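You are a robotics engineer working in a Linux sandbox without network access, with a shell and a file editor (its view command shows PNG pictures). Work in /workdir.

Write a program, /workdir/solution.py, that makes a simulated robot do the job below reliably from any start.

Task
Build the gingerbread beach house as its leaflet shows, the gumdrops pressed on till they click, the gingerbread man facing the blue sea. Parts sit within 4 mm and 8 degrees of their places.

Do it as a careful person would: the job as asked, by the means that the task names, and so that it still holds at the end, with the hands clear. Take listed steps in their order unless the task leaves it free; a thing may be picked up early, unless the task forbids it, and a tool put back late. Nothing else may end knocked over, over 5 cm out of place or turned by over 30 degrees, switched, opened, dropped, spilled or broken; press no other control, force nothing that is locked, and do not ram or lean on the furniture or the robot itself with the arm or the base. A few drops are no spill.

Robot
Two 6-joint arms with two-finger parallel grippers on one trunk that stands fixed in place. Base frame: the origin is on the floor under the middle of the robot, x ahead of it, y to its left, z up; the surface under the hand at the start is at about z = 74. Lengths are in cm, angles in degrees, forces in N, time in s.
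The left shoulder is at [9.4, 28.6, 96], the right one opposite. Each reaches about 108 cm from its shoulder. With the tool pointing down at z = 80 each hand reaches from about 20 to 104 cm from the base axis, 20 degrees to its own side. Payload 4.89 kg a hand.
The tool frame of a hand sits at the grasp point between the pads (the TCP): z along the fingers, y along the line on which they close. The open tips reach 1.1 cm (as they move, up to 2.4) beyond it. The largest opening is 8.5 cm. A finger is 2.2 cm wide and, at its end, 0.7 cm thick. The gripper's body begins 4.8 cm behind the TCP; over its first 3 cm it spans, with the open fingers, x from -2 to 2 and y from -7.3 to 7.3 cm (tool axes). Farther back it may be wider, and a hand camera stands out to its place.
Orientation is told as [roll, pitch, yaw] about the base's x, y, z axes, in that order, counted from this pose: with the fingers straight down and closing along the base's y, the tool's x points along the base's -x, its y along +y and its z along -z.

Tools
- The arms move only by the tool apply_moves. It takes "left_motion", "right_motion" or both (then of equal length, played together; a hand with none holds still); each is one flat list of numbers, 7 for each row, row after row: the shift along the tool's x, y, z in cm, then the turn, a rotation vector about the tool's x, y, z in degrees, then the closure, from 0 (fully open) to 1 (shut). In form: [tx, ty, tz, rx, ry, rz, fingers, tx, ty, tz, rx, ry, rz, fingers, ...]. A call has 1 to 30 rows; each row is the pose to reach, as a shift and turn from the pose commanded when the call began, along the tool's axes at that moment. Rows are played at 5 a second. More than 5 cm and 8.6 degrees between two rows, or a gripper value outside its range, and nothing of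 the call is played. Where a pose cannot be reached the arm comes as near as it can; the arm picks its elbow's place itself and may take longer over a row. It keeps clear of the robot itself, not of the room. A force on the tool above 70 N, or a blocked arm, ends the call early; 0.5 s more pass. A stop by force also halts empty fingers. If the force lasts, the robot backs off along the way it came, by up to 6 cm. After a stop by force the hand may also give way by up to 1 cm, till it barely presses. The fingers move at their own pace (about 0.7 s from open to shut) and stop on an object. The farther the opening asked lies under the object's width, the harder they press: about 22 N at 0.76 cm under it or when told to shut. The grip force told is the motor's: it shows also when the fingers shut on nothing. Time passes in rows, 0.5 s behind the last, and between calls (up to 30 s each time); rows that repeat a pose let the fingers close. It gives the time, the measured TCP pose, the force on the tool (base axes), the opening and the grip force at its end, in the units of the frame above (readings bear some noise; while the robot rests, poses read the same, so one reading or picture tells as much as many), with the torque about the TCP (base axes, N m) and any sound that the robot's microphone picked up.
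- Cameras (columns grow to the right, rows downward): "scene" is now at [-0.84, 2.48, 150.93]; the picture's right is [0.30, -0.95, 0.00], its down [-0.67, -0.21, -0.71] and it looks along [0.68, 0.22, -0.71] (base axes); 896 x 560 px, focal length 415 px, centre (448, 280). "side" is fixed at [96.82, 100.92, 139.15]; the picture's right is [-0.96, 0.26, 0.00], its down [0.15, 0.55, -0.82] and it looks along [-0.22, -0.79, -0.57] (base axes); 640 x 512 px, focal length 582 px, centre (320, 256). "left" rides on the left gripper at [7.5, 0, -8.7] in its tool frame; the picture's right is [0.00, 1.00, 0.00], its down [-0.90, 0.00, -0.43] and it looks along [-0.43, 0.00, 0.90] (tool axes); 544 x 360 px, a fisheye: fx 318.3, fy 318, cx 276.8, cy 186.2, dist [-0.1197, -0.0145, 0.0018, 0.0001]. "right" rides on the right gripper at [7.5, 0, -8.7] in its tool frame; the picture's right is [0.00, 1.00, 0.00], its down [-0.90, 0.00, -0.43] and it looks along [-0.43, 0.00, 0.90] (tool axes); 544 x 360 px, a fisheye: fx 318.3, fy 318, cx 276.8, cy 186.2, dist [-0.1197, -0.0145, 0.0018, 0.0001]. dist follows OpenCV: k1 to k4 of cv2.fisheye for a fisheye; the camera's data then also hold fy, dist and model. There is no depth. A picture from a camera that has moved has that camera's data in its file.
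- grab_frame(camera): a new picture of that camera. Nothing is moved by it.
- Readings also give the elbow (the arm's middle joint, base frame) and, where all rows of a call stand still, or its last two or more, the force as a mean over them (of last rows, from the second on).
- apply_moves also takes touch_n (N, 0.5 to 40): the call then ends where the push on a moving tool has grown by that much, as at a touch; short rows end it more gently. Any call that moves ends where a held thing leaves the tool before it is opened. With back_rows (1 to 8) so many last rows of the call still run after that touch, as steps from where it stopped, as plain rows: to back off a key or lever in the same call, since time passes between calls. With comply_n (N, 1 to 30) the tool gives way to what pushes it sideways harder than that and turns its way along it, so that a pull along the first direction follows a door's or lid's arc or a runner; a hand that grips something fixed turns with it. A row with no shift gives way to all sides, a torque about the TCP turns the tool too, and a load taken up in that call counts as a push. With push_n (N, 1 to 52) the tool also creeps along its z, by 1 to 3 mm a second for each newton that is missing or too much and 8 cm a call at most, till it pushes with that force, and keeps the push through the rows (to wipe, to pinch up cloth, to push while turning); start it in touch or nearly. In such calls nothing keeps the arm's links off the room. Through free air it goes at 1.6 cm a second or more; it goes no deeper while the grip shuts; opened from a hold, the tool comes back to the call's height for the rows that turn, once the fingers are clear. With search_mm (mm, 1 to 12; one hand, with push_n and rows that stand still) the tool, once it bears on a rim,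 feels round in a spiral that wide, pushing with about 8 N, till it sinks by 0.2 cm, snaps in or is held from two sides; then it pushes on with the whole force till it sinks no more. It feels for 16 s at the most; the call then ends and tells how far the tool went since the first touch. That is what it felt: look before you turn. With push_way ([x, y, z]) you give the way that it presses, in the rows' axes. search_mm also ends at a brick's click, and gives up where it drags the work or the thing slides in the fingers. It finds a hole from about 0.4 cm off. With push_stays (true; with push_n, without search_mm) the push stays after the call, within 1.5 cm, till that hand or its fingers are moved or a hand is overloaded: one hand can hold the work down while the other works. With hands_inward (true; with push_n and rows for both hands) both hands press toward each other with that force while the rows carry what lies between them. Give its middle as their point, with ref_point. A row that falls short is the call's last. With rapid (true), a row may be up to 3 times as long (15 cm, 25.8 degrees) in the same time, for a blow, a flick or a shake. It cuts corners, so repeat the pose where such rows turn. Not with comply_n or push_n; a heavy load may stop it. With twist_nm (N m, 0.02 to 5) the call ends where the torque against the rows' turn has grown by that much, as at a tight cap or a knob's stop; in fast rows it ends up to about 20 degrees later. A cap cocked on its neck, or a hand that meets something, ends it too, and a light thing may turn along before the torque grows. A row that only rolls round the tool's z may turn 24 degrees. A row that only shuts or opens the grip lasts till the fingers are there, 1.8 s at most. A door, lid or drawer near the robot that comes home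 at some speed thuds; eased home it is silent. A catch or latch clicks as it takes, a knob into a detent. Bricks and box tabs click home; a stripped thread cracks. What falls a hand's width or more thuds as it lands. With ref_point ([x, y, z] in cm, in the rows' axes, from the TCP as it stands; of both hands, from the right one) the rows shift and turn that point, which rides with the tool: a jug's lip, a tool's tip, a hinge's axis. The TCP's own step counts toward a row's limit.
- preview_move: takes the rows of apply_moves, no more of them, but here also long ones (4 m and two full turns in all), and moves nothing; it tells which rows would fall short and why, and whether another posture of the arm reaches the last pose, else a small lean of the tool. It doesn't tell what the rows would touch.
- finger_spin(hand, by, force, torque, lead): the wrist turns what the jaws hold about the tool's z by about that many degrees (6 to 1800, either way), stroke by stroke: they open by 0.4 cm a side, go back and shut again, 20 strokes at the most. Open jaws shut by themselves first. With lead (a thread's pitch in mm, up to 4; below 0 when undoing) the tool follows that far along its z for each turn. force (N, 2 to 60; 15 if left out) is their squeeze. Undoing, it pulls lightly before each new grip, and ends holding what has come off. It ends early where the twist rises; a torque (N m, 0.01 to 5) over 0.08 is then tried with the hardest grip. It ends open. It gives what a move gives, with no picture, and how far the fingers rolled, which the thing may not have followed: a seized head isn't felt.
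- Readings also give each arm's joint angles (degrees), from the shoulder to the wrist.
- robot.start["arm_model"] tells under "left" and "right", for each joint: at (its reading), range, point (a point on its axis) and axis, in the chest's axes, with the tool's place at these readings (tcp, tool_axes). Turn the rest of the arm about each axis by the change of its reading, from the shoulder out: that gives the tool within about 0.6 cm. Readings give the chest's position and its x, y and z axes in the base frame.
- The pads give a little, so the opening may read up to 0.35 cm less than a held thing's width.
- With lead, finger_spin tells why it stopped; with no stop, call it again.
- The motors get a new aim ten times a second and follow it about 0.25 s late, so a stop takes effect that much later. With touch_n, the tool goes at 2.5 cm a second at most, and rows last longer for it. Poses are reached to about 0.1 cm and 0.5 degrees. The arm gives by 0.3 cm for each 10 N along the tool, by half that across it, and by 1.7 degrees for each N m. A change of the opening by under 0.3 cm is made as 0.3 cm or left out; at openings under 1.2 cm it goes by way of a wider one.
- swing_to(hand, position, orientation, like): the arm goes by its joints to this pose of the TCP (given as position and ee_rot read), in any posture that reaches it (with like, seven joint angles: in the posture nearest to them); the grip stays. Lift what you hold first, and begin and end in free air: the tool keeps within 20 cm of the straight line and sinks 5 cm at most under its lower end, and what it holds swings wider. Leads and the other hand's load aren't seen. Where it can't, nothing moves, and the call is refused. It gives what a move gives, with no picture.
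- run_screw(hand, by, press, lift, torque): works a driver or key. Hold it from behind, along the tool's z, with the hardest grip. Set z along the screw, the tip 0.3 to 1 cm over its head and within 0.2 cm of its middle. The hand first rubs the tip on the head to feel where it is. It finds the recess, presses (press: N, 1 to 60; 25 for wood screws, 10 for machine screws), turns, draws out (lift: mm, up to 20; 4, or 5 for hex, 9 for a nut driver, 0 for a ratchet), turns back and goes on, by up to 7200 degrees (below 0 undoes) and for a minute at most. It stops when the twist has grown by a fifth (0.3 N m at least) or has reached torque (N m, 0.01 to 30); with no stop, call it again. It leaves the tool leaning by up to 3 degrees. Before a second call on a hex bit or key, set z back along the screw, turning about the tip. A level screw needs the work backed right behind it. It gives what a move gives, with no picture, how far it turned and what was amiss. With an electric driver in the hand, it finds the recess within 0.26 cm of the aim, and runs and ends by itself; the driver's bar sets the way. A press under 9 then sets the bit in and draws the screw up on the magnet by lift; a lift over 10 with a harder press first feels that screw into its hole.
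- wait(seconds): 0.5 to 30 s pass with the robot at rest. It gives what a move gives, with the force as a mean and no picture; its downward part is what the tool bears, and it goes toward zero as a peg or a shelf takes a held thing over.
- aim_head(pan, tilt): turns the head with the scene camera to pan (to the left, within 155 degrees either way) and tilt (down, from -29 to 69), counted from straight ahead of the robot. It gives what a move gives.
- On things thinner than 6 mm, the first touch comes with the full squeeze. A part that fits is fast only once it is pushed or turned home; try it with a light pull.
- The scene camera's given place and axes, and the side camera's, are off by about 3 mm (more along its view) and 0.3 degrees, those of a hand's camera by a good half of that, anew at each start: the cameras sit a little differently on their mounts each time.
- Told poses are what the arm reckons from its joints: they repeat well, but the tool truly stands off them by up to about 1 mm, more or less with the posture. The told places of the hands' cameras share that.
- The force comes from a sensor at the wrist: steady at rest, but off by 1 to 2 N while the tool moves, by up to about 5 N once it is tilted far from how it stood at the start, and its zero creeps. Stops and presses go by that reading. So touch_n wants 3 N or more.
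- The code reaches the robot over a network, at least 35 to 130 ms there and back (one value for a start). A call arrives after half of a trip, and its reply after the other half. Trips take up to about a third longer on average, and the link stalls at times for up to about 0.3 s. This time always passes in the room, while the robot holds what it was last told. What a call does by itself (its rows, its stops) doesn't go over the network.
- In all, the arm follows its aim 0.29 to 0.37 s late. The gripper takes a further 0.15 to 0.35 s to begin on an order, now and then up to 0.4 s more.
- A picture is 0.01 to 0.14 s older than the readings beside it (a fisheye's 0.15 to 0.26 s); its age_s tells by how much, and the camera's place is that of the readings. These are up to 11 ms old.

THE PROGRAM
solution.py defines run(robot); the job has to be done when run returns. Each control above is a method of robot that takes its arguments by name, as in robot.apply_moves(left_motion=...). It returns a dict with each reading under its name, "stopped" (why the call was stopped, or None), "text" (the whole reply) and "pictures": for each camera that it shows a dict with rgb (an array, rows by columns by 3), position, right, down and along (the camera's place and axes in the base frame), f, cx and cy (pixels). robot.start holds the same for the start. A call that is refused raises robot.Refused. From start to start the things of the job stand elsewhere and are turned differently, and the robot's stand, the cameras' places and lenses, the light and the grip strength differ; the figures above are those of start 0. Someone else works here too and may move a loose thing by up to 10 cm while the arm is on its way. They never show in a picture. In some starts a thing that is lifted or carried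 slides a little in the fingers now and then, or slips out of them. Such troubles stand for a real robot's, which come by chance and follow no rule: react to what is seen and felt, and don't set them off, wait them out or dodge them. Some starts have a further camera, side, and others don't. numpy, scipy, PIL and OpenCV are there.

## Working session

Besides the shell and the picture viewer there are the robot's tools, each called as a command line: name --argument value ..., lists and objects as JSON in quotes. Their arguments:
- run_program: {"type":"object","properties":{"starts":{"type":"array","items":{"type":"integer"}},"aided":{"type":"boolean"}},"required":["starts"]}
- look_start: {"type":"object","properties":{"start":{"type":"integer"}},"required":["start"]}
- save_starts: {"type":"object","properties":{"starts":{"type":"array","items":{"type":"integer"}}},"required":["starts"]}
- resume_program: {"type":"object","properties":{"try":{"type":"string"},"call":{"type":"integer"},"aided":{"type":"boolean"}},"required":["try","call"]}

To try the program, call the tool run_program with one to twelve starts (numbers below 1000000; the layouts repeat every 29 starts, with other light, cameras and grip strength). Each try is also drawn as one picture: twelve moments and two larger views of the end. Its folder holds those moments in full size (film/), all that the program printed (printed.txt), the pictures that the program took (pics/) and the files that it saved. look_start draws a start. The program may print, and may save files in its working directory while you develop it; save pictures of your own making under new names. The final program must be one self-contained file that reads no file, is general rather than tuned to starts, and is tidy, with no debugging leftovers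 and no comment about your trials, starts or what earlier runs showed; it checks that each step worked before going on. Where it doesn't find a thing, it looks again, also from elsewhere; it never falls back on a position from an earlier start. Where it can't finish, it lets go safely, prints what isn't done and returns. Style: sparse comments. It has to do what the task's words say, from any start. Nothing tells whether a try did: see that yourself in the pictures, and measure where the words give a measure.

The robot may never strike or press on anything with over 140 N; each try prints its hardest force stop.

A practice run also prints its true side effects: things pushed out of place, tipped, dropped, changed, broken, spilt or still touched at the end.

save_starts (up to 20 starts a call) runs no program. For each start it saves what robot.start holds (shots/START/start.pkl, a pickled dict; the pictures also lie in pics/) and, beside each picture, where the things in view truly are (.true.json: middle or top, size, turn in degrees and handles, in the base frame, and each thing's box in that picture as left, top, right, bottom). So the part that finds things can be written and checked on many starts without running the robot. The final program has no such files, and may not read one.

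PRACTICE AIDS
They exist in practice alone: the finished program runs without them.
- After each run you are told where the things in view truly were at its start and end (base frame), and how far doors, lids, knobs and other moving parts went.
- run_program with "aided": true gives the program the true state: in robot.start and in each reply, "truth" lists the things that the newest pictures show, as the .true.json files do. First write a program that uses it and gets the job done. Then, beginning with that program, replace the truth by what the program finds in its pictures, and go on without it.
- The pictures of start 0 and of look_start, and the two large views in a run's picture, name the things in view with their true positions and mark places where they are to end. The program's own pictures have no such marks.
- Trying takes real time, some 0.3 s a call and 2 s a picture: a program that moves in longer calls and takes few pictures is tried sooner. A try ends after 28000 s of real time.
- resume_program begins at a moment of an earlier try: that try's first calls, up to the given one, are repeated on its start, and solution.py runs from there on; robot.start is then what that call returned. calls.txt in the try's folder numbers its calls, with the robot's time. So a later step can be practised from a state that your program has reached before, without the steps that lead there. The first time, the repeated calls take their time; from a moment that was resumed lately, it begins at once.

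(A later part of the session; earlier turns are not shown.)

```bash
cd /workdir && cat src/50_task.py
```

```text
# ---------------------------------------------------------------- the workshop: finding and moving things


class Part:
    """A part where it was last seen; below floor it is hidden, and it comes free when lifted by sunk."""

    def __init__(self, kind, pose, share, floor):
        self.kind, self.pose, self.share, self.floor = kind, pose, share, floor
        self.sunk = max(floor - self.cloud()[:, 2].min(), 0)
        self.home, self.step, self.place, self.lost = None, None, None, False

    def cloud(self):
        return apply(self.pose, self.kind.cloud)

    def middle(self):
        return apply(self.pose, self.kind.middle)


class Workshop:
    """Knows where things are and moves the hand among them."""

    def __init__(self, robot):
        self.robot = robot
        self.hand, self.helper = Hand(robot, "left"), Hand(robot, "right")
        self.mount = inverse(self.hand.pose) @ View(robot.start["pictures"]["left"]).told
        self.fix, self.balance = np.eye(4), 1.0
        self.ground = 74.9
        self.board = self.mat = self.table = self.held = self.passed = self.in_hand = self.grasp = None
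        self.snags, self.misfits, self.first_scan, self.stale = [], Counter(), [], False
        self.parts, self.fixed, self.clutter = [], [np.zeros((1, 3))], np.zeros((0, 3))

    def things(self, but=None):
        helper = [hand_cloud(self.helper.pose, self.helper.width)] if self.passed else []
        return np.concatenate(self.fixed + helper + [self.others(but)])

    def others(self, but):
        return np.concatenate([np.zeros((1, 3))] + [part.cloud() for part in self.parts if part is not but and not part.lost])

    def unblocked(self, views, part):
        target, others = part.cloud(), self.others(part)
        return [view.unblocked(target, others) for view in views]

    def floor(self, points, margin):
        return self.ground - MAT * (outside_by(self.mat, points) > margin)

    def site(self, but, spots, rise):
        return Site(self.things(but), self.clutter, self.floor, self.snags, np.array(spots), rise)

    # ---- moving

    def room_check(self):
        """A test of whether the hand and its load have room at a pose."""
        things, opening = self.things(self.held), max(self.hand.opening, self.hand.width)
        cloud = np.concatenate([things, self.clutter])
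        tree = cKDTree(cloud)
        load = apply(self.in_hand, self.held.kind.cloud[::3]) if self.held else np.zeros((0, 3))

        def clear(pose):
            carried = apply(pose, load)
            return (min(height_over(pose, opening, self.ground)) > 1.0 and clearances(pose, opening, cloud).min() > 1.0
                    and wrist_room(pose, things[::4], self.ground + 4) > 0 and (carried[:, 2] > self.ground + 1.5).all()
                    and np.isinf(tree.query(carried, distance_upper_bound=1.5)[0]).all())

        return clear

    def go(self, poses, **options):
        """Follows the poses; any stop is a setback."""
        done = self.hand.follow(poses, **options)
        self.check_hold()
        if not done:
            raise Setback("the hand was stopped on its way")

    def check_hold(self):
        if self.held and not self.hand.holds():
            part, self.held = self.held, None
            part.pose, part.lost = self.hand.pose @ self.in_hand, True
            raise Setback(f"the {part.kind.name} left the fingers")

    def travel(self, goal):
        """Goes up, across and down, no higher than the things on the way call for."""
        start, clear = self.hand.pose, self.room_check()
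        for lift in np.arange(0, 27, 1.5):
            level = min(start[2, 3], goal[2, 3]) + lift
            first, last = (within_reach(shifted(pose, max(level - pose[2, 3], 0) * UP)) for pose in (start, goal))
            if all(clear(within_reach(pose)) for pose in between(first, last, 1.5)):
                break
        rise = between(start, first, 3) if difference(start, first)[0] > 0.01 else []
        self.go(rise + [within_reach(pose) for pose in between(first, last, 4)] + between(last, goal, 2.5) + [goal])

    # ---- looking

    def snap(self):
        view = View(self.robot.grab_frame(camera="left")["pictures"]["left"], self.balance)
        view.pose = view.told @ self.fix
        view.hide_fingers(view.told @ inverse(self.mount), self.hand.width)
        return view

    def look_from(self, pose):
        clear = self.room_check()
        for _ in range(20):
            pose = within_reach(pose)
            if clear(pose):
                break
            pose = shifted(pose, UP)
        self.travel(pose)
        return self.snap()

    def look_at(self, point, yaw, distance, tilt=0):
        """Takes a picture with the camera aimed at the point."""
        for more in range(0, 22, 3):
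            pose = tool((0, 0, 0), yaw, tilt + more * np.sign(np.cos(np.radians(yaw))))
            pose = shifted(pose, point - apply(pose @ self.mount, (0, 0, distance)))
            if reachable(pose, 0.5):
                break
        return self.look_from(pose)

    def beside(self, pose):
        """A pose some way to the side, for a second view of what lies under this one."""
        clear = self.room_check()
        sides = [shifted(pose @ frame((0, y, 0)), 2 * UP) for y in (-8, 8)]
        return min(sides, key=lambda side: (not reachable(side), not clear(side), difference(side, self.hand.pose)[0]))

    def spot_board(self, slices):
        slices.free[outside_by(self.mat, slices.points) > 0] = 0
        matches = slices.find(BOARD, frame((0, 0, self.ground + BOARD.stand)))
        if not matches:
            raise Trouble("the board is not in sight")
        return matches[0][1]

    def glance(self):
        """Finds the mat and the board roughly, with the head's camera."""
        view = View(self.robot.grab_frame(camera="scene")["pictures"]["scene"])
        balance_on_mat([view])
        slices = Slices([view], frame((75, 20, 0)), 100, 120, 0.5)
        self.mat = slices.mat(self.ground)
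        return self.spot_board(slices)

    def find_board(self):
        """Finds the board and calibrates the hand's camera on it; gives the views taken."""
        self.helper.move(tool(RIGHT_ASIDE, 0))
        self.travel(tool(ASIDE, 0))
        board = self.glance()
        for _ in range(3):
            aimed = board
            views = [self.look_at(apply(aimed, (3.6, -0.8, 0)), yaw, distance, tilt) for yaw, distance, tilt in (
                (100, 24, 0), (55, 23, -10), (5, 23, 0), (-45, 22, -15), (-45, 27, 15), (-100, 23, 0), (-150, 24, -10))]
            self.balance *= balance_on_mat(views)
            board = self.spot_board(Slices(views, aimed, 64, 64))
            sand = apply(board, np.insert(np.mgrid[-3:3:0.5, -3:3:0.5].reshape(2, -1).T, 2, 0, 1))
            self.balance *= balance_on(views, SAND, np.concatenate([pick(view.rgb, view.project(sand))[:, 0] for view in views]))
            board = refine(BOARD.openings, board, views, freedom(1.5, (0, 0, 5)), 1.2)[0]
            board, fix, share = calibrate(board, views)
            log('board', board[:3, 3], heading(board), fix[:3, 3], share, difference(aimed, board))
            if share > 0.8 and difference(aimed, board)[0] < 5:
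                self.board, self.fix, self.ground = board, fix, board[2, 3] - BOARD.stand
                self.fixed = [apply(board, BOARD.cloud)]
                return views
        raise Trouble("the board was not found")

    def mat_frame(self):
        """The mat's middle, with x along its length, and its length and width."""
        sides = np.roll(self.mat, -1, 0) - self.mat
        lengths = np.linalg.norm(sides, axis=1)
        long = sides[lengths.argmax()]
        centre = frame((*self.mat.mean(0), self.ground), np.degrees(np.arctan2(long[1], long[0])))
        return centre @ frame(yaw=180 * (centre[0, 1] < 0)), lengths.max(), lengths.min()

    def over_mat(self, views, margin, cell=0.25):
        centre, length, width = self.mat_frame()
        return Slices(views, centre, length + 2 * margin, width + 2 * margin, cell)

    def scan_mat(self):
        """Looks the whole mat over from three directions."""
        centre, length, width = self.mat_frame()
        spots = [(0.4, 0.25, 0), (0.35, -0.3, 0), (0.1, -0.1, 0), (-0.25, -0.25, 0)]
        spots += [(x, y, 90) for y, order in ((0.25, 1), (-0.25, -1)) for x in np.linspace(0.4, -0.4, 5)[::order]]
        spots += [(0.42, -0.25, 180), (0.3, 0.25, 180), (0.05, -0.3, 180), (-0.3, -0.35, 180), (-0.35, -0.05, 180), (-0.3, 0.2, 180)]
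        return [self.look_at(apply(centre, (x * length, y * width, 0)), (heading(centre) + turn + 180) % 360 - 180, 29)
                for x, y, turn in spots]

    def credible(self, part):
        """Whether a fitted part rests on something and is not inside a known thing."""
        cloud = part.cloud()
        gaps = cKDTree(self.others(None) if part.floor else self.things()).query(cloud)[0]
        least, most = ((cloud[:, 2] - self.floor(cloud, margin)).min() for margin in (0.5, -0.5))
        rests = part.floor or (most > -0.6 and min(least, gaps.min()) < 0.45)
        return rests and np.mean(gaps[cloud[:, 2] > np.percentile(cloud[:, 2], 60) - 0.05] < 0.35) < 0.15

    def sightings(self, kind, views, matches, count, least=0.5):
        """The likeliest parts of a kind, not known yet, among matches (score, pose, floor; None for any attitude)."""
        rated = []
        for score, pose, floor in matches:
            near = self.unblocked(nearest_views(views, apply(pose, kind.middle), 7), Part(kind, pose, 0, 0.0))
            fits = [Part(kind, *fit, floor or 0.0) for fit in settle(kind, pose, near, floor)] if len(near) >= 2 else []
            rated += [(score * part.share ** 4, part) for part in fits if self.credible(part)][:1]
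        log('sightings', kind.name, [(round(float(m), 2), round(float(p.share), 2), round(np.degrees(np.arccos(p.pose[2, 2].clip(-1, 1))))) for m, p in sorted(rated, key=lambda e: -e[0])[:4]])
        found = []
        for merit, part in sorted(rated, key=lambda entry: -entry[0]):
            known = [other for other in self.parts + found if other.kind is kind and not other.lost]
            if part.share > least and all(np.linalg.norm(other.middle() - part.middle()) > 1.2 + kind.girth for other in known):
                found.append(part)
        for part in found[:count]:
            if kind is MAN:
                part.pose = face_forward(part.pose, nearest_views(views, part.middle(), 14))
            elif kind is RIDGE:
                part.pose = part.pose @ frame(roll=np.degrees(np.arctan2(-part.pose[2, 1], part.pose[2, 2])))
            part.home = part.pose if part.floor else None
        return found[:count]

    def as_packed(self, kind):
        return frame((0, 0, self.ground + kind.stand)), 0.0 if kind.holder is None else self.ground + min(HOLDER + 0.15, kind.top + 0.4)

    def survey(self, views):
        """Finds the parts of the kit and what stands round the mat."""
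        scan = self.scan_mat()
        slices = self.over_mat(views + scan, 7)
        self.mat = slices.mat(self.ground)
        slices.free[outside_by(self.mat, slices.points) > 6] = 0
        slices.exclude(self.fixed[0])
        for kind in (DECK, ROOF, PALM, GABLE, WALL, SURFBOARD, TRUNK, MAN, STILT, RIDGE, RED_DROP, GREEN_DROP):
            count = sum(step.kind is kind for step in STEPS)
            for part in self.sightings(kind, slices.views, slices.matches(kind, [self.as_packed(kind)], count), count):
                log('found', kind.name, part.share, unkit(part.pose[:3, 3]), heading(part.pose), np.degrees(np.arccos(part.pose[2, 2].clip(-1, 1))))
                self.parts.append(part)
                slices.exclude(part.cloud())
                if part.home is not None:
                    self.fixed.append(apply(part.home, kind.holder))
        self.first_scan = [view.without(self.others(None), 0.4) for view in scan]
        self.map_clutter(self.over_mat(slices.views, 20, 1.0))

    def map_clutter(self, slices):
        """Whatever is not bare table beside and behind the mat counts as tall."""
        for part in self.parts:
            slices.exclude(part.cloud(), 2.0)
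        behind = apply(inverse(slices.centre), slices.points)[..., 1] > 3 - self.mat_frame()[2] / 2
        taken = (slices.cut("sand", self.ground - MAT) < 0.45) & (outside_by(self.mat, slices.points) > 1)
        self.table = cKDTree(slices.points[ndimage.binary_opening(~taken), :2])
        depth = ndimage.distance_transform_edt(ndimage.binary_opening(taken & behind & (slices.free > 0), iterations=2))
        self.clutter = np.concatenate([
            slices.points[(depth >= ring) & (depth < ring + 1.2)] * [1, 1, 0] + (self.ground + height) * UP
            for height in range(0, 33, 2) for ring in [max(1, (height - 6) / 2.5)]])

    def look_alikes(self, kind, scan):
        """Points of the known things that show in a kind's colour."""
        clouds = self.fixed[1:] + [part.cloud() for part in self.parts if not part.lost]
        return np.concatenate([np.zeros((1, 3))] + [cloud for cloud in clouds if 0.6 < sum(
            pick(view.map(kind.tint), view.project(cloud)).mean() for view in nearest_views(scan, cloud.mean(0), 4))])

    def resting(self, kind):
        """A kind's rests on each level that it may have come down on, and the one in its holder."""
        levels = [self.ground - MAT, self.ground, self.board[2, 3], self.board[2, 3] + FLOOR]
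        return [(shifted(rest, level * UP), None if kind.size > 2 else 0.0) for rest in kind.rests() for level in levels] + [self.as_packed(kind)]

    def examine(self, kind, spot, views, masked):
        """The part, if any, that the views show round a spot, resting in any way; masked are the views without known things."""
        side, tree = 1.6 * kind.size + 7, cKDTree(self.things())
        slices = Slices(masked, frame(spot), side, side, 0.2 if kind.size < 9 else 0.3)
        slices.free[np.linalg.norm((slices.points - spot)[..., :2], axis=2) > 2 + kind.size / 3] = 0
        matches = slices.matches(kind, self.resting(kind), 1)
        if kind.size > 2:
            heights = np.arange(round(self.ground - 1.6, 1), spot[2] + 0.7 * kind.size + 2, slices.cell)
            blocked = lambda points: (points[..., 2] < self.floor(points, 0) - 0.2) | (tree.query(points, distance_upper_bound=0.3)[0] < 1)
            matches += [(*match, None) for match in slices.fill(kind, heights, blocked, 10)]
        return self.sightings(kind, views, matches, 1, 0.36)

    def likely_spots(self, kind, scan, alike, anew):
        """Where the scan shows a kind's colour that the look-alikes do not explain; if anew, only where that has changed."""
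        masked = [view.without(alike, 0.45) for view in scan]
        for view, before in zip(masked, self.first_scan):
            view.before = before if anew else None
        slices = self.over_mat(masked, 14, 0.3)
        slices.free[self.table.query(slices.points[..., :2])[0] > 1.5] = 0
        rated = [(part.share, part.middle()) for part in self.sightings(kind, scan, slices.matches(kind, self.resting(kind), 3), 2, 0.3)]
        for spot in slices.blobs(kind, self.ground, 5):
            if max(rated, key=lambda entry: entry[0], default=[0])[0] < 0.65:
                rated += [(part.share, part.middle()) for part in self.examine(kind, spot, scan, nearest_views(masked, spot, 9))] or [(0, spot)]
        return [spot for _, spot in sorted(rated, key=lambda entry: -entry[0])]

    def search(self, kind, scan, part=None):
        """Looks for a missing part all over the table, closely at the likeliest spots; one that is found replaces the lost one."""
        alike, found, tried = self.look_alikes(kind, scan), [], []
        for spot in self.likely_spots(kind, scan, alike, part is not None):
            if all(fit.share < 0.55 for fit in found) and all(np.linalg.norm(spot - other) > 2.5 for other in tried):
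                tried.append(spot)
                views = [self.look_at(spot, yaw, 23, tilt) for yaw, tilt in ((-150, 10), (-100, 20), (-50, 0), (0, 20), (50, 10), (100, 20))]
                views += nearest_views(scan, spot, 3)
                found += self.examine(kind, spot, views, [view.without(alike, 0.35) for view in views])
        for best in sorted(found, key=lambda fit: fit.share)[-1:]:
            if part:
                self.parts.remove(part)
                best.home = part.home
                if np.linalg.norm(best.middle() - part.middle()) < 0.3:
                    best.share = min(best.share, part.share) / 2
            log('refound', kind.name, best.share, unkit(best.middle()), heading(best.pose), np.degrees(np.arccos(best.pose[2, 2].clip(-1, 1))))
            self.parts.append(best)

    def spares(self, kind):
        return [part for part in self.parts if part.kind is kind and not part.step and not part.lost]

    def take_stock(self, wanted=None):
        """Looks the table over again and searches for the parts that are not where they were, and for the kind wanted."""
        self.hand.opening, self.stale = FULL_OPENING, False
        log('SCAN', self.robot.pics)
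        scan = [self.look_from(view.told @ inverse(self.mount)) for view in self.first_scan]
        for part in self.parts:
            if not (part.step or part.lost or part is self.passed):
                views = self.unblocked(nearest_views(scan, part.middle(), 7), part)
                share = refine(part.kind.shapes, part.pose, views, freedom(0.2, 2), 0.4, frame(part.middle()), part.floor)[1]
                log('stock', part.kind.name, share, part.share)
                part.lost = share < 0.55 * part.share
        for part in [part for part in self.parts if part.lost]:
            self.search(part.kind, scan, part)
        if wanted and not self.spares(wanted):
            self.search(wanted, scan)
```

```bash
cd /workdir && sed -n 1,260p src/60_build.py
```

```text
# ---------------------------------------------------------------- building

PECKS = [(0, 0), (0.13, 0), (-0.13, 0), (0.07, 0.12), (-0.07, -0.12), (-0.07, 0.12), (0.07, -0.12), (0.26, 0), (-0.26, 0),
         (0.2, 0.13), (-0.2, -0.13), (-0.2, 0.13), (0.2, -0.13), (0, 0.24), (0, -0.24), (0.4, 0), (-0.4, 0)]


class Builder(Workshop):
    """Carries the leaflet's steps out."""

    def base_of(self, step):
        return next((part for part in self.parts if part.kind is step.base and part.step), None)

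    def frame_of(self, step):
        """The board's frame as the part that carries this step tells it."""
        base = self.base_of(step)
        if base is None:
            return self.board
        if base.kind is DECK:
            told = base.pose @ inverse(base.step.place)
            return frame((*told[:2, 3], self.board[2, 3]), heading(self.board) + (heading(told) - heading(self.board) + 90) % 180 - 90)
        top = (0, 0, base.kind.top)
        return shifted(self.board, (apply(base.pose, top) - apply(self.board @ base.step.place, top)) * [1, 1, 0])

    # ---- planning

    def plan(self, part, places, rim, extra=()):
        """The best (cost, grasp, place) for taking a part to one of the places."""
        here = self.site(part, [part.middle()], part.sunk + 0.5)
        there = self.site(part, [place[:3, 3] for place in places], rim + 1.2)
        for snug in (False, True):
            best = best_grasp([*grasps(part.kind, part.pose, snug), *extra], part.kind.cloud, part.pose, places, here, there)
            if best[0] < 6:
                break
        return best

    def free_places(self, part, pose, share=1.0):
        """Roomy places on the mat, within easy reach, for a part that is turned from pose by a share of the way to rest."""
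        kind, rest = part.kind, part.kind.eased(pose, share)
        tree = cKDTree(self.things(part)[:, :2])
        outline = kind.cloud[::len(kind.cloud) // 60 + 1]
        grid = itertools.product(*(np.arange(lo, hi, 2.5) for lo, hi in zip(self.mat.min(0), self.mat.max(0))))
        rated = []
        for spot in (spot for spot in grid if outside_by(self.mat, np.array(spot)) < -2):
            for yaw in range(0, 360, 30):
                place = frame((*spot, self.ground), yaw) @ rest
                points = apply(place, outline)
                room = min(tree.query(points[:, :2])[0].min(), 2 - outside_by(self.mat, points).max(), max(4.0, 0.7 * kind.top))
                far = np.linalg.norm(place[:2, 3] - SHOULDER[:2])
                if room > 0.8:
                    rated.append((max(far - 80, 0) / 8 + np.linalg.norm(place[:2, 3] - pose[:2, 3]) / 25 - room, place))
        places = [place for _, place in sorted(rated, key=lambda entry: entry[0])[:200]]
        if kind.flank and places:
            site = self.site(part, [place[:3, 3] for place in places], 0.5)
            places.sort(key=lambda place: all(site.cost(place @ grasp.pose, grasp.opening) > 4 for grasp in grasps(kind, place)))
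        return [place @ turn for place in places[:10] for turn in turns(kind)] if pose[2, 2] < -0.6 else places[:36]

    # ---- handling

    def look_again(self, part, hover):
        """Goes to hover over a part, measures it closely and checks that it is still there."""
        kind = part.kind
        first = self.look_from(self.beside(hover))
        self.travel(hover)
        views = self.unblocked([first, self.snap()], part)
        level = leaning(part.pose) < 2
        pose, share = refine(kind.shapes, part.pose, views, freedom((0.3, 0.3, 0.1), (0.2, 0.2, 2) if level else 3),
                             0.35, frame(part.middle()), part.floor)
        log('relook', share, agreement(kind, pose, views[-1], part.floor), part.share, pose[:3, 3] - part.pose[:3, 3], rotation_vector(pose @ inverse(part.pose)))
        if min(share, agreement(kind, pose, views[-1], part.floor)) < 0.68 * part.share:
            part.lost = True
            raise Setback(f"the {kind.name} is not where it was")
        if share > 0.45:
            part.pose = pose

    def reach_for(self, part, grasp):
        """Brings the open fingers round a part."""
        hand, kind = self.hand, part.kind
        over = height_along(part.pose @ grasp.pose, grasp.width, part.cloud())
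        hand.opening = max(grasp.opening, 3.5)
        self.look_again(part, within_reach(backed(part.pose @ grasp.pose, over + 3)))
        goal, hand.opening = part.pose @ grasp.pose, grasp.opening
        self.go(between(hand.pose, backed(goal, over + 0.8), 1.5) + [backed(goal, over + 0.8)])
        hand.follow([backed(goal, by) for by in np.arange(over + 0.3, 0, -0.5)] + [goal] * 2, touch_n=5)
        log('at grasp', (goal - hand.pose)[:3, 3])
        self.grasp = grasp
        if difference(hand.pose, goal)[0] > 0.35:
            part.lost = True
            self.snags.append(goal)
            raise Setback(f"the fingers did not get round the {kind.name}")

    def fetch(self, part, grasp):
        """Grips a part and lifts it clear."""
        hand, kind = self.hand, part.kind
        self.reach_for(part, grasp)
        hand.grip(max(grasp.width - kind.squeeze, 0))
        if not (hand.holds() and abs(hand.width - grasp.width + 0.08) < 0.3) or hand.stopped:
            part.lost = True
            self.snags.append(hand.pose)
            raise Setback(f"the fingers missed the {kind.name}")
        self.held, self.in_hand = part, inverse(hand.pose) @ part.pose
        self.in_hand[1, 3] = inverse(grasp.pose)[1, 3]
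        log.watch = kind.name
        self.dismiss_helper()
        top = shifted(hand.pose, (part.sunk + 0.5) * UP)
        part.floor, part.sunk, clear = 0.0, 0.0, within_reach(backed(top, BACK))
        self.go(between(hand.pose, top, 0.6) + between(top, clear, 1.5))

    def hand_over(self, slanted):
        """Passes the held cookie to the right hand, which then holds it upright for a new grip."""
        part, helper = self.held, self.helper
        x, z, tilt = part.kind.wing
        wing = tool((x, 0, z), 0, tilt) @ frame((0, 0, -tip_depth(0.6)))
        self.travel(slanted @ inverse(self.in_hand))
        helper.opening, self.passed = 2.4, part
        helper.move(backed(MEETING @ SLANT @ wing, 9), rest=1)
        if helper.move(MEETING @ SLANT @ wing, step=0.6, rest=2, touch_n=5):
            helper.grip(0.15)
        if not helper.holds():
            self.dismiss_helper()
            raise Setback(f"the right hand missed the {part.kind.name}")
        self.release(slanted, 0.0, 0.0)
        self.go(between(self.hand.pose, backed(self.hand.pose, 10), 3))
        helper.move(MEETING @ wing, rest=1)
        part.pose, part.share = MEETING @ inverse(MEETING @ SLANT) @ slanted, 0.3
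        if not helper.holds():
            part.lost = True
            self.dismiss_helper()
            raise Setback(f"the {part.kind.name} left the right hand")

    def dismiss_helper(self):
        if self.passed:
            self.helper.grip(2.4)
            self.helper.move(backed(self.helper.pose, 9), step=1.5)
            self.helper.move(tool(RIGHT_ASIDE, 0))
            self.passed = None

    def hover_over(self, place, rim):
        """Carries the held part over its place; a flat one is measured anew in the fingers."""
        kind = self.held.kind
        self.travel(within_reach(backed(shifted(place @ inverse(self.in_hand), (rim + 1.2) * UP), BACK)))
        view = self.snap()
        if kind.girth > 2:
            carried = view.told @ inverse(self.mount)
            pose, share = refine(kind.shapes, carried @ self.in_hand, [view], freedom((0.3, 0.08, 0.3), (0.7, 3, 0.7)),
                                 0.6, carried @ frame((0, 0, 2)), squash=0.03)
            slid, turned = difference(carried @ self.in_hand, pose)
            log('in hand', share, (inverse(carried) @ pose - self.in_hand)[:3, 3], rotation_vector(inverse(carried) @ pose @ inverse(self.in_hand)))
            if share > 0.6 and (slid > 0.25 or turned > 2):
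                self.in_hand = inverse(carried) @ pose
        return view

    def turn_true(self, place):
        """Turns the held part on its pin by as much as it has twisted in the fingers."""
        pose, share = refine(self.held.kind.shapes, place, [self.snap()], freedom(0.1, (1, 1, 8)), 0.7)
        error = rotation_vector(inverse(pose) @ place)[2]
        log('twisted', share, error)
        if share > 0.5 and abs(error) > 2:
            self.go(between(self.hand.pose, place @ frame(yaw=error) @ inverse(place) @ self.hand.pose, 1.0))

    def lower(self, place, rim):
        """Feels the held part down into its place; gives how far short it stopped, or None on the rim."""
        hand, kind = self.hand, self.held.kind
        seat = place @ inverse(self.in_hand)
        ahead = unit(np.cross(seat[:3, 1], UP))
        entered, slid = min(rim, 2.4) - 0.45, 0.0

        def short():
            self.check_hold()
            return hand.pose[2, 3] - seat[2, 3] - slid

        def sink(along, across, start, end=-0.4):
            offset, raised = along * ahead + across * np.cross(UP, ahead), shifted(hand.pose, (start - short()) * UP)
            rise = between(hand.pose, raised, 0.4) + [raised] if start > short() else []
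            heights = np.linspace(start + slid, end, max(int((start + slid - end) / 0.2), 0) + 2)
            hand.follow(rise + [shifted(seat, offset + height * UP) for height in heights], touch_n=4)
            log('short', (along, across), short(), (hand.pose - seat)[:2, 3])

        def coax():
            if short() > min(entered, 0.3):
                hand.push_down(6, rows=10, comply_n=1.5)
                log('short', 'pushed', short(), (hand.pose - seat)[:2, 3])

        arrived = hand.follow(between(hand.pose, shifted(seat, (rim + 1.2) * UP), 0.5), touch_n=6)
        sink(0, 0, short() + (-0.2 if arrived else 0.6), rim + 0.3)
        if not hand.stopped:
            sink(0, 0, short(), 0.0 if kind is RIDGE and not rim else -0.4)
        if short() > rim + 2.2:
            return None
        # The grip narrows the deck, so that it may drop over its pins only when let go.
        if not rim or kind is DECK:
            return short()
        coax()
        if short() > entered and kind is not WALL:
            # The face beside the hole tells how far the part has slid down in the fingers.
            sink(0, 0.5, short() + rim + 0.4)
            slid = max(short() - rim, 0)
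            self.in_hand = inverse(shifted(seat, slid * UP)) @ place
        deepest = np.inf
        for along, across in PECKS:
            if short() > entered:
                sink(along, across, max(short(), rim) + 0.4)
                if short() < deepest - 0.12:
                    coax()
                deepest = min(deepest, short())
        return short() if short() <= entered else None

    def let_go(self, part):
        hand = self.hand
        clear = backed(hand.pose, height_along(hand.pose, hand.width, part.cloud()) + 3)
        hand.grip(self.grasp.opening)
        self.go([within_reach(pose) for pose in between(hand.pose, clear, 1.2) + [clear] * 2])

    def release(self, place, floor, sunk):
        part, self.held = self.held, None
        part.pose, part.floor, part.sunk = place, floor, sunk
        log.watch = None
        self.let_go(part)

    def put_aside(self):
        """Puts the held part back in its holder or down on the mat."""
        part = self.held
        pose = self.hand.pose @ self.in_hand
        for places, rim in (([] if part.home is None else [part.home @ turn for turn in turns(part.kind)], HOLDER),
                            (self.free_places(part, pose), 0), (self.free_places(part, pose, 0.5), 0)):
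            if places:
                site = self.site(part, [place[:3, 3] for place in places], rim + 1.2)
                cost, place = min(((site.cost(place @ inverse(self.in_hand), self.grasp.opening), place) for place in places),
                                  key=lambda entry: entry[0])
                if cost < np.inf and self.set_down(place, rim):
                    return
        raise Trouble(f"there is no place to put the {part.kind.name} down")

    def set_down(self, place, rim):
        self.hover_over(place, rim)
        if self.lower(place, rim) is None:
            self.go(between(self.hand.pose, within_reach(shifted(self.hand.pose, 2 * UP)), 0.5))
            return False
        self.release(place, self.as_packed(self.held.kind)[1] if rim else 0.0, rim)
        self.stale = True
        return True

    def press(self, part, high, forces):
        """Presses on a part's top with the shut fingers, harder till it clicks; gives how high it then stands."""
        hand = self.hand
        top, rise = apply(part.pose, (0, 0, part.kind.top)), max(high, 0.5) + 1.2
        site = self.site(part, [top], rise)
        poses = [tool(top, yaw, tilt) @ frame((0, 0, -tip_depth(0))) for yaw in range(-180, 180, 15) for tilt in TILTS[:7]]
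        goal = min(poses, key=lambda pose: site.cost(pose, 0.0) + np.linalg.norm(tool_angles(pose) - tool_angles(hand.pose)) / 90)
        hand.opening = 0.0
        self.travel(shifted(goal, rise * UP))
        touched = not hand.move(shifted(goal, -0.5 * UP), step=0.25, rest=1, touch_n=4)
        for force in forces:
            if touched and "snap" not in hand.heard:
                hand.push_down(force)
        high = hand.pose[2, 3] - goal[2, 3]
        log('pressed', high, hand.heard)
        self.go([within_reach(shifted(hand.pose, up * UP)) for up in (0.5, 1.2, 2.5)])
        hand.opening = 3.5
        self.go([within_reach(shifted(hand.pose, 1.5 * UP))] * 4)
        return high
```

```bash
cd /workdir && sed -n 261,500p src/60_build.py
```

```text
    def drag(self, deck):
        """Draws the deck nearer, where no square grip reaches its handle; tells whether it could."""
        hand, site = self.hand, self.site(deck, [deck.middle()], 0.5)
        inward = np.degrees(np.arctan2(*(SHOULDER - deck.middle())[1::-1]))
        tree, cloud = cKDTree(self.things(deck)[:, :2]), deck.cloud()[::5]
        shifts = [frame(yaw=inward + turn)[:3, 0] * length for length in (4.5, 3) for turn in (0, 15, -15, 30, -30, 45, -45)]
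        for shift in (shift for shift in shifts if tree.query((cloud + shift)[:, :2])[0].min() > 1.5):
            cost, grasp, place = best_grasp(corner_grasps(), DECK.cloud, deck.pose, [shifted(deck.pose, shift)], site, site)
            if grasp is not None:
                log('\nSTEP drag', cost, tool_angles(deck.pose @ grasp.pose), grasp.width, shift)
                self.reach_for(deck, grasp)
                for opening in np.arange(grasp.width - 0.3, 1.1, -0.32):
                    if hand.squeeze < 5:
                        hand.grip(opening)
                hand.move(shifted(hand.pose, shift), step=0.4, rest=1, touch_n=8)
                deck.pose, deck.lost, self.stale = place, True, True
                self.let_go(deck)
                return True
        return False

    def sits(self, part, place, views):
        """Fits a part where it was left; tells whether the views show it in its place."""
        kind, centre, views = part.kind, frame(part.middle()), self.unblocked(views, part)
        pose, part.share = refine(kind.shapes, part.pose, views, freedom(0.4, (3, 3, 3 if kind.symmetry else 0)), 0.5, centre, part.floor)
        held_still = refine(kind.shapes, place, views, freedom(0.03, 0.4), 0.2, centre, part.floor)[1]
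        off = apply(pose, kind.middle) - apply(place, kind.middle)
        log('placed', part.share, off @ self.board[:3, :3], rotation_vector(pose @ inverse(place)) @ self.board[:3, :3], held_still)
        slack = 0.42 if kind in (DECK, GABLE, WALL) else min(0.28 + 0.05 * self.misfits[kind], 0.42)
        fits = np.hypot(*off[:2]) < slack and abs(off[2]) < 0.42 and difference(place, pose)[1] < 6 and part.share > 0.45
        if not fits and held_still > max(0.82 * part.share, 0.42):
            pose, fits = place, True
        if part.share > 0.6:
            part.pose = pose
        return fits

    def inspect(self, part, place, views):
        """Checks that a part sits in its place, from more sides where the views leave doubt."""
        if self.sits(part, place, views):
            return
        yaw = tool_angles(self.hand.pose)[0]
        if self.sits(part, place, views + [self.look_at(part.middle(), (yaw + turn + 180) % 360 - 180, 22) for turn in (70, -70)]):
            return
        part.lost = part.share <= 0.6
        if part.lost:
            self.take_stock()
        if not part.lost or part not in self.parts:
            self.misfits[part.kind] += 1
            raise Setback(f"the {part.kind.name} does not sit in its place")
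        part.lost = False
        print(f"The {part.kind.name} cannot be made out in its place, nor anywhere else.")

    # ---- the steps

    def choose(self, step):
        """The free part that is easiest to bring to the step's place, with its plan."""
        if self.stale or not self.spares(step.kind):
            self.take_stock(step.kind)
        if not self.spares(step.kind):
            raise Trouble(f"the {step.kind.name} is nowhere to be seen")
        places = [shifted(self.frame_of(step) @ step.place, step.drop * UP) @ turn for turn in turns(step.kind)]
        return min(((part, self.plan(part, places, step.rim)) for part in self.spares(step.kind)), key=lambda entry: entry[1][0])

    def ways_to_rearrange(self, part):
        """Yields (places, rim, further grasps), the best way first."""
        kind, lying = part.kind, lying_grasps(part.kind, part.pose)
        if lying and kind.wing:
            yield [MEETING @ SLANT @ frame(yaw=yaw) for yaw in (0, 180)], 0, lying
        if part.home is not None and difference(part.home, part.pose)[0] > 1:
            yield [part.home @ turn for turn in turns(kind) + [frame(yaw=180)]], HOLDER, []
        if not kind.wing:
            yield self.free_places(part, part.pose), 0, lying
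        if not part.floor and part is not self.passed:
            rough = rough_grasps(kind, part.pose)
            for share in (1.0, 0.5, 0.0):
                yield self.free_places(part, part.pose, share), 0, rough

    def rearrange(self, part):
        """Brings a part to where it is easier to take; tells whether a grasp for that was found."""
        for places, rim, extra in self.ways_to_rearrange(part):
            _, grasp, place = self.plan(part, places, rim, extra) if places else (0, None, None)
            if grasp is not None:
                log('\nSTEP rearrange', part.kind.name, unkit(part.middle()), unkit(place[:3, 3]), tool_angles(part.pose @ grasp.pose), tool_angles(place @ grasp.pose), grasp.drawback, grasp.width, len(extra))
                self.fetch(part, grasp)
                if difference(place, MEETING)[0] < 1:
                    self.hand_over(place)
                elif not self.set_down(place, rim):
                    raise Setback(f"the {part.kind.name} could not be put down")
                return True
        return False

    def make_room(self, part):
        """Sets a neighbour aside that keeps the hand from a part; tells whether there was one."""
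        options = grasps(part.kind, part.pose, True) + lying_grasps(part.kind, part.pose)
        for other in sorted(self.parts, key=lambda other: np.linalg.norm(other.middle() - part.middle()))[1:5]:
            if not other.step and other.kind.rests()[0][2, 2] > 0.6:
                other.lost = True
                site = self.site(part, [part.middle()], part.sunk + 0.5)
                other.lost = False
                if any(site.cost(part.pose @ grasp.pose, grasp.opening) < np.inf for grasp in options) and self.rearrange(other):
                    return True
        return False

    def attempt(self, step):
        """Tries a step once; tells whether it is done."""
        kind = step.kind
        for ridge in (part for part in self.parts if part.kind is RIDGE and kind is ROOF and not part.lost):
            if ridge.pose[2, 3] > self.ground + APEX:
                ridge.step = None
                if self.rearrange(ridge):
                    return False
        part, (cost, grasp, place) = self.choose(step)
        if grasp is None and not self.passed:
            self.stale = True
            part, (cost, grasp, place) = self.choose(step)
        if cost > 9 and kind is DECK and part.pose[2, 3] < self.ground + 0.5 and self.drag(part):
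            return False
        if grasp is None:
            if self.rearrange(part) or self.make_room(part):
                return False
            raise Trouble(f"the {kind.name} cannot be gripped where it lies")
        log('\nSTEP', kind.name, cost, unkit(part.pose[:3, 3]), tool_angles(part.pose @ grasp.pose), tool_angles(place @ grasp.pose), grasp.drawback)
        self.fetch(part, grasp)
        self.hand.heard = ""
        view = self.hover_over(place, step.rim)
        if step.base is BOARD:
            board, share = refine(BOARD.openings, self.board, [view], freedom((0.05, 0.05, 0), (0, 0, 0.1)), 0.25, frame(place[:3, 3]))
            log('board again', share, (board @ inverse(self.board) @ place - place)[:3, 3])
            if share > 0.4:
                place = board @ inverse(self.board) @ place
        short = self.lower(place, step.rim)
        if short is None:
            raise Setback(f"the {kind.name} did not go into its place")
        if kind is PALM:
            self.turn_true(place)
        place, short = shifted(place, -step.drop * UP), short + step.drop
        self.release(place, self.board[2, 3] + FLOOR * (step.base is DECK) - 0.01, step.rim)
        if kind in (RED_DROP, GREEN_DROP):
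            short = self.press(part, short, (12, 18, 26, 36, 48))
        elif step.rim and short > 0.3:
            short = self.press(part, short, (6,))
        if step.rim and short > 0.4:
            part.pose = shifted(place, short * UP)
        if "snap" not in self.hand.heard or kind not in (RED_DROP, GREEN_DROP):
            self.inspect(part, place, [self.snap(), self.look_from(self.beside(self.hand.pose))])
        part.step, part.place = step, place
        return True

    def recover(self):
        """Frees the hand after a setback."""
        hand = self.hand
        if self.held:
            hand.move(within_reach(shifted(hand.pose, 2 * UP)), step=0.5, touch_n=8)
            self.check_hold()
            self.put_aside()
        else:
            hand.grip(max(hand.opening, hand.width + SPARE))
            hand.move(within_reach(backed(hand.pose, 4)), step=1.0)
        if self.passed:
            self.helper.grip(0.15)
            self.passed.lost = not self.helper.holds()
            if self.passed.lost:
                self.dismiss_helper()

    def carry_out(self, step):
        upset = False
        for _ in range(10):
            try:
                if upset:
                    self.recover()
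                upset = False
                if self.attempt(step):
                    return
            except Setback as why:
                print(f"Trying again: {why}.")
                log('SETBACK', why)
                upset = self.stale = True
        raise Trouble(f"the {step.kind.name} would not go into its place")

    def open_steps(self):
        return [step for step in STEPS if not any(part.step is step for part in self.parts)]

    def review(self):
        """Looks the finished work over; a loose part that has left its place counts as not done."""
        self.hand.opening = FULL_OPENING
        views = [self.look_at(apply(self.board, spot), yaw, 27, tilt) for spot, yaw, tilt in (
            ((11, -2, 6), 60, 0), ((11, -2, 6), -20, 10), ((5, 0, 9), -45, 0), ((0, 0, 11), -45, -10), ((0, 0, 11), -120, 0))]
        for part in list(self.parts):
            if part.step and part.kind in (ROOF, RIDGE, TRUNK, PALM, MAN, SURFBOARD):
                log('review', part.kind.name)
                try:
                    self.inspect(part, part.place, views)
                except Setback as why:
                    print(f"Trying again: {why}.")
                    log('SETBACK', why)
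                    part.step = None

    def build(self):
        self.survey(self.find_board())
        for _ in range(3):
            if self.open_steps():
                while self.open_steps():
                    self.carry_out(self.open_steps()[0])
                self.review()

    def withdraw(self):
        """Puts down what the hand still holds and takes it away from the work."""
        hand, mishaps = self.hand, (Setback, Trouble, self.robot.Refused)
        with suppress(*mishaps):
            self.recover()
        with suppress(*mishaps):
            if self.held:
                hand.move(shifted(hand.pose, (self.ground - hand.pose[2, 3]) * UP), step=0.4, touch_n=4)
                self.release(hand.pose @ self.in_hand, 0.0, 0.0)
        with suppress(*mishaps):
            self.travel(tool(ASIDE, 0))
        with suppress(*mishaps):
            if self.passed:
                self.helper.move(tool(MEETING[:3, 3], 0))
                self.helper.move(tool((*MEETING[:2, 3], self.ground), 0), step=0.5, touch_n=4)
                self.dismiss_helper()


def run(robot):
    builder = Builder(robot)
    try:
        builder.build()
    except (Setback, Trouble, robot.Refused) as why:
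        print(f"Stopped: {why}.")
        log('TROUBLE', why)
    builder.withdraw()
    undone = [step.kind.name for step in builder.open_steps()]
    print(f"Not done: {', '.join(undone)}." if undone else "The beach house is built.")
```

```bash
cd /workdir && ls runs | tail -5; ls runs/023* | head -20; d=$(ls -d runs/023*/*204* 2>/dev/null | head -1); echo $d; ls $d | head -20; grep -n -m40 -E "board|found|sightings|SCAN" $d/printed.txt | cut -c1-220 | head -50
```

```text
023_start209
023_start210
023_start211
023_start212
024_start197
runs/023_start203:
calls.txt
film
film.png
log.txt
pics
printed.txt
solution.py

runs/023_start204:
calls.txt
film
film.png
log.txt
pics
printed.txt
solution.py

runs/023_start205:
calls.txt

__pycache__
a.txt
b.txt
build.py
c004.npy
common.py
exp
lib0.py
log.txt
o.png
o1.png
pics
runs
shots
sol.py
solution.py
src
src_v1
src_v2
src_v3grep: /printed.txt: No such file or directory
```

```bash
cd /workdir && cat exp/fake.py exp/t24.py exp/t8.py exp/log.py exp/run1.py exp/r.sh exp/v.sh; cat build.py
```

```text
# survey + planner dry run on saved pictures
import sys,os;sys.path.insert(0,'/workdir');sys.path.insert(0,'/workdir/exp')
from t8 import *
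import sol as S
def fmt(x):
    if isinstance(x,(list,tuple)) and x and all(isinstance(a,(float,np.floating)) for a in x): x=np.array(x)
    return str((np.round(x,2)+0.).tolist()).replace(' ','') if isinstance(x,(np.ndarray,np.floating,float)) else str(x)
def lg(*a):
    if os.environ.get('V') or a[0]=='icing': print(' '.join(map(fmt,a)))
S.log=lg;S.unkit=unkit
cal=pickle.load(open('exp/cal.pkl','rb'))
K={s.kind.name:s.kind for s in S.STEPS}
def builder(s,fresh=False):
    b=S.Builder.__new__(S.Builder);b.held=b.passed=None;b.snags=[]
    if s not in cal:
        run=sorted(r for r in glob.glob(f'runs/*_start{s}') if len(glob.glob(r+'/pics/*left.png'))>26 and open(r+'/log.txt').read().count('found deck'))[-1]
        L,B,view=loadrun(run);w=view(2,8.5);cal[s]=(B,inverse(w.told)@w.pose);pickle.dump(cal,open('exp/cal.pkl','wb'))
    b.board,fix=cal[s];b.ground=b.board[2,3]-1.6
    b.parts=[];b.fixed=[apply(b.board,BOARD.cloud)];f=f'exp/state{s}.pkl'
    if os.path.exists(f) and not fresh:
        P,b.fixed,b.mat,b.clutter,b.table=pickle.load(open(f,'rb'));b.parts=[S.Part(K[n],p,sh,fl) for n,p,sh,fl in P];return b
    if s<128: V=views(f'runs/008_start{s}',b.board)
    else:
        run=sorted(r for r in glob.glob(f'runs/*_start{s}') if len(glob.glob(r+'/pics/*left.png'))>26 and open(r+'/log.txt').read().count('found deck'))[-1]
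        L,B,view=loadrun(run);V=[view(n,8.5) for n in range(2,29)]
    for v in V: v.pose=v.told@fix
    c=b.board@frame((4,-9.3,0));c[2,3]=b.ground
    b.mat=Slices(V,c,84,48).mat(b.ground)
    b.scan_mat=lambda:V[7:]
    b.survey(V[:7])
    pickle.dump(([(p.kind.name,p.pose,p.share,p.floor) for p in b.parts],b.fixed,b.mat,b.clutter,b.table),open(f,'wb'));return b
if __name__=='__main__':
  for s in map(int,sys.argv[1:]):
    t=time.time();b=builder(s,os.environ.get('F'));out=[];print(s,'survey',round(time.time()-t),len(b.parts),'minshare',round(min(p.share for p in b.parts),2),[(p.kind.name[:5],round(leaning(p.pose))) for p in b.parts if leaning(p.pose)>3]);t=time.time()
    for st in S.STEPS:
        p,(cost,g,goal)=b.choose(st);kind=st.kind
        if g is None:
            pl=b.free_places(p,p.pose);c2,g2,goal2=b.plan(p,pl,0,S.lying_grasps(kind,p.pose))
            out.append(kind.name+f' NONE({c2:.1f})');goal=b.board@st.place
        else: out.append(f"{kind.name[:4]} {cost:.1f}{'*'*(g.drawback>0)} {np.round(tool_angles(p.pose@g.pose)[:2]).astype(int).tolist()}>{np.round(tool_angles(goal@g.pose)[:2]).astype(int).tolist()}".replace(', ',','))
        p.pose=goal;p.step=st
    print(s,len(b.clutter),round(time.time()-t),' | '.join(out))
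from fake import *
for s in map(int,sys.argv[1:]):
    t=time.time();b=builder(s,True)
    print(s,len(b.parts),round(time.time()-t),' '.join(f"{p.kind.name[:2]}{p.share:.2f}"+(f'/{np.degrees(np.arccos(p.pose[2,2])):.0f}' if p.pose[2,2]<.998 else '') for p in b.parts).replace('0.','.'),flush=True)
from off import *
import re
KIND={s.kind.name:s.kind for s in STEPS}
def loadrun(run):
    L=open(run+'/log.txt').read().split('\n');b=[l for l in L if l.startswith('board [')][0].split();B=frame(eval(b[1]),float(b[2]))
    V=[View(cm.pic(run,n)) for n in range(2,9)]
    X=apply(B,np.insert(np.mgrid[-3:3:0.5,-3:3:0.5].reshape(2,-1).T,2,0,1));bal=SAND/np.median([pick(w.rgb,w.project(X)) for w in V],axis=(0,1,2))
    for w in V: w.rgb*=bal;w.hide_fingers(w.told@inverse(MOUNT0),8.5)
    B,fix,_=calibrate(B,V)
    def view(n,width):
        w=View(cm.pic(run,n),bal);w.pose=w.told@fix;w.tool=w.told@inverse(MOUNT0);w.hide_fingers(w.tool,width);return w
    return L,B,view
def blocks(L): return ['STEP '+b for b in '\n'.join(L).split('\nSTEP ')[1:]]
def pics(blk): return list(map(int,re.findall(r'pic left (\d+)',blk)))
import time,traceback
LOG=open('log.txt','w')
def fmt(x):
    if isinstance(x,(list,tuple)) and x and all(isinstance(a,(float,np.floating)) for a in x): x=np.array(x)
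    return str((np.round(x,2)+0.).tolist()).replace(' ','') if isinstance(x,(np.ndarray,np.floating,float)) else str(x)
def log(*a):
    LOG.write(' '.join(map(fmt,a))+'\n');LOG.flush()
log.watch=None
def kit(u,v,z):
    k=np.sqrt(.5);return np.array([80-k*u+k*v,25-k*u-k*v,z])
def unkit(X):
    k=np.sqrt(.5);X=np.asarray(X,float);return np.stack([-k*(X[...,0]-80)-k*(X[...,1]-25),k*(X[...,0]-80)-k*(X[...,1]-25),X[...,2]],-1)
class Spy:
    def __init__(s,r):
        s.r=r;s.start=r.start;s.Refused=r.Refused;s.n=0;s.truth=r.start.get('truth',[]);s.t0=time.time();s.pics=0
    def __getattr__(s,k):
        def f(**kw):
            o=getattr(s.r,k)(**kw);s.n+=1
            T=o.get('truth') or []
            if T: s.truth=T
            if k=='grab_frame':
                s.pics+=1;log(f'  #{s.n} pic',kw['camera'],s.pics);return o
            side='right' if 'right_motion' in kw else 'left'
            rows=len(kw.get(side+'_motion',[]))//7;x=''
            if log.watch and T:
                roll,pitch,yaw=o[side+'_ee_rot'];P=frame(o[side+'_position'],yaw,pitch,roll)@DOWNWARD
                C=[t for t in T if log.watch.split()[-1] in t['name']]
                if C:
                    t=min(C,key=lambda t:np.linalg.norm(t['centre']-P[:3,3]));x=f"held {fmt(apply(inverse(P),t['centre']))} y{t['yaw']-round(yaw):.0f} t{t['tilt']}"
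            st=o['stopped'] or ''
            st='TOUCH'+st.split()[3] if 'changed by as much' in st else st[:90]
            log(f'  #{s.n} t{o["clock"]:.0f}/{time.time()-s.t0:.0f}',side[0]*(side=='right')+str(rows),''.join(f'{a[0]}{b}' for a,b in kw.items() if 'motion' not in a and a!='push_way'),unkit(o[side+'_position']),'F',np.round(o.get(side+'_mean force',o[side+'_force']),1),'w',o[side+'_grip_width'],o[side+'_finger_force'],st,'HEARD '+str(o['heard']) if 'heard' in o else '',x)
            return o
        return f
_search=Builder.search
def _search2(self,kind,scan,part=None):
    import pickle
    n=self.robot.pics
    pickle.dump(([(p.kind.name,p.pose,p.share,p.floor,p.lost,STEPS.index(p.step) if p.step else None,p.home) for p in self.parts],self.fixed,self.mat,self.clutter,self.table,self.board,self.fix,self.balance,self.snags),open(f'state{n}.pkl','wb'))
    log('SEARCH',kind.name,n);t=time.time()
    ok=_search(self,kind,scan,part)
    for x in self.robot.truth:
        if kind.name.split()[-1] in x['name'] and (x['tilt']>2 or kind in (DECK,ROOF,PALM,RIDGE,MAN,TRUNK,SURFBOARD)): log('  truth',x['name'],unkit(x['centre']),x['yaw'],x['tilt'])
    log('searched',ok,round(time.time()-t),self.robot.pics-n)
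    return ok
Builder.search=_search2
_run=run
def run(robot):
    robot=Spy(robot)
    try: _run(robot)
    except Exception: log(traceback.format_exc());raise
    robot.grab_frame(camera='scene')
    for t in robot.truth: log('END',t['name'],unkit(t['centre'])-[-5.55,9.32,0],t['yaw'],t['tilt'])
#!/bin/bash
cd /workdir; f=$1; shift; PYTHONPATH=/workdir:/workdir/exp:$PYTHONPATH python3 exp/$f.py "$@"
#!/bin/bash
# compact log: v.sh RUNDIR FROMCALL TOCALL
awk -v a=${2:-0} -v b=${3:-99999} '/^  #/{n=substr($1,2)+0} n>=a&&n<=b' $1/log.txt | grep -v -E "pic left|^found|^stock|^board |^END|^$| w 8\.[45]" | sed -E 's/stopped in row ([0-9]+) \(left hand\): the held thing left the tool[^H]*/LEFT(\1) /; s/ t[0-9]+\/[0-9]+//; s/  +/ /g' | cut -c1-${4:-170}
import sys,glob
# usage: build.py [extra files...]; 'upto=NN' limits the modules
upto=99;extra=[];out='solution.py'
for a in sys.argv[1:]:
    if a.startswith('upto='): upto=int(a[5:])
    elif a.startswith('out='): out=a[4:]
    else: extra.append(a)
fs=[f for f in sorted(glob.glob('src/[0-9]*.py')) if int(f[4:6])<=upto]
open(out,'w').write((''.join(open(f).read() for f in fs+extra)).rstrip()+'\n')
```

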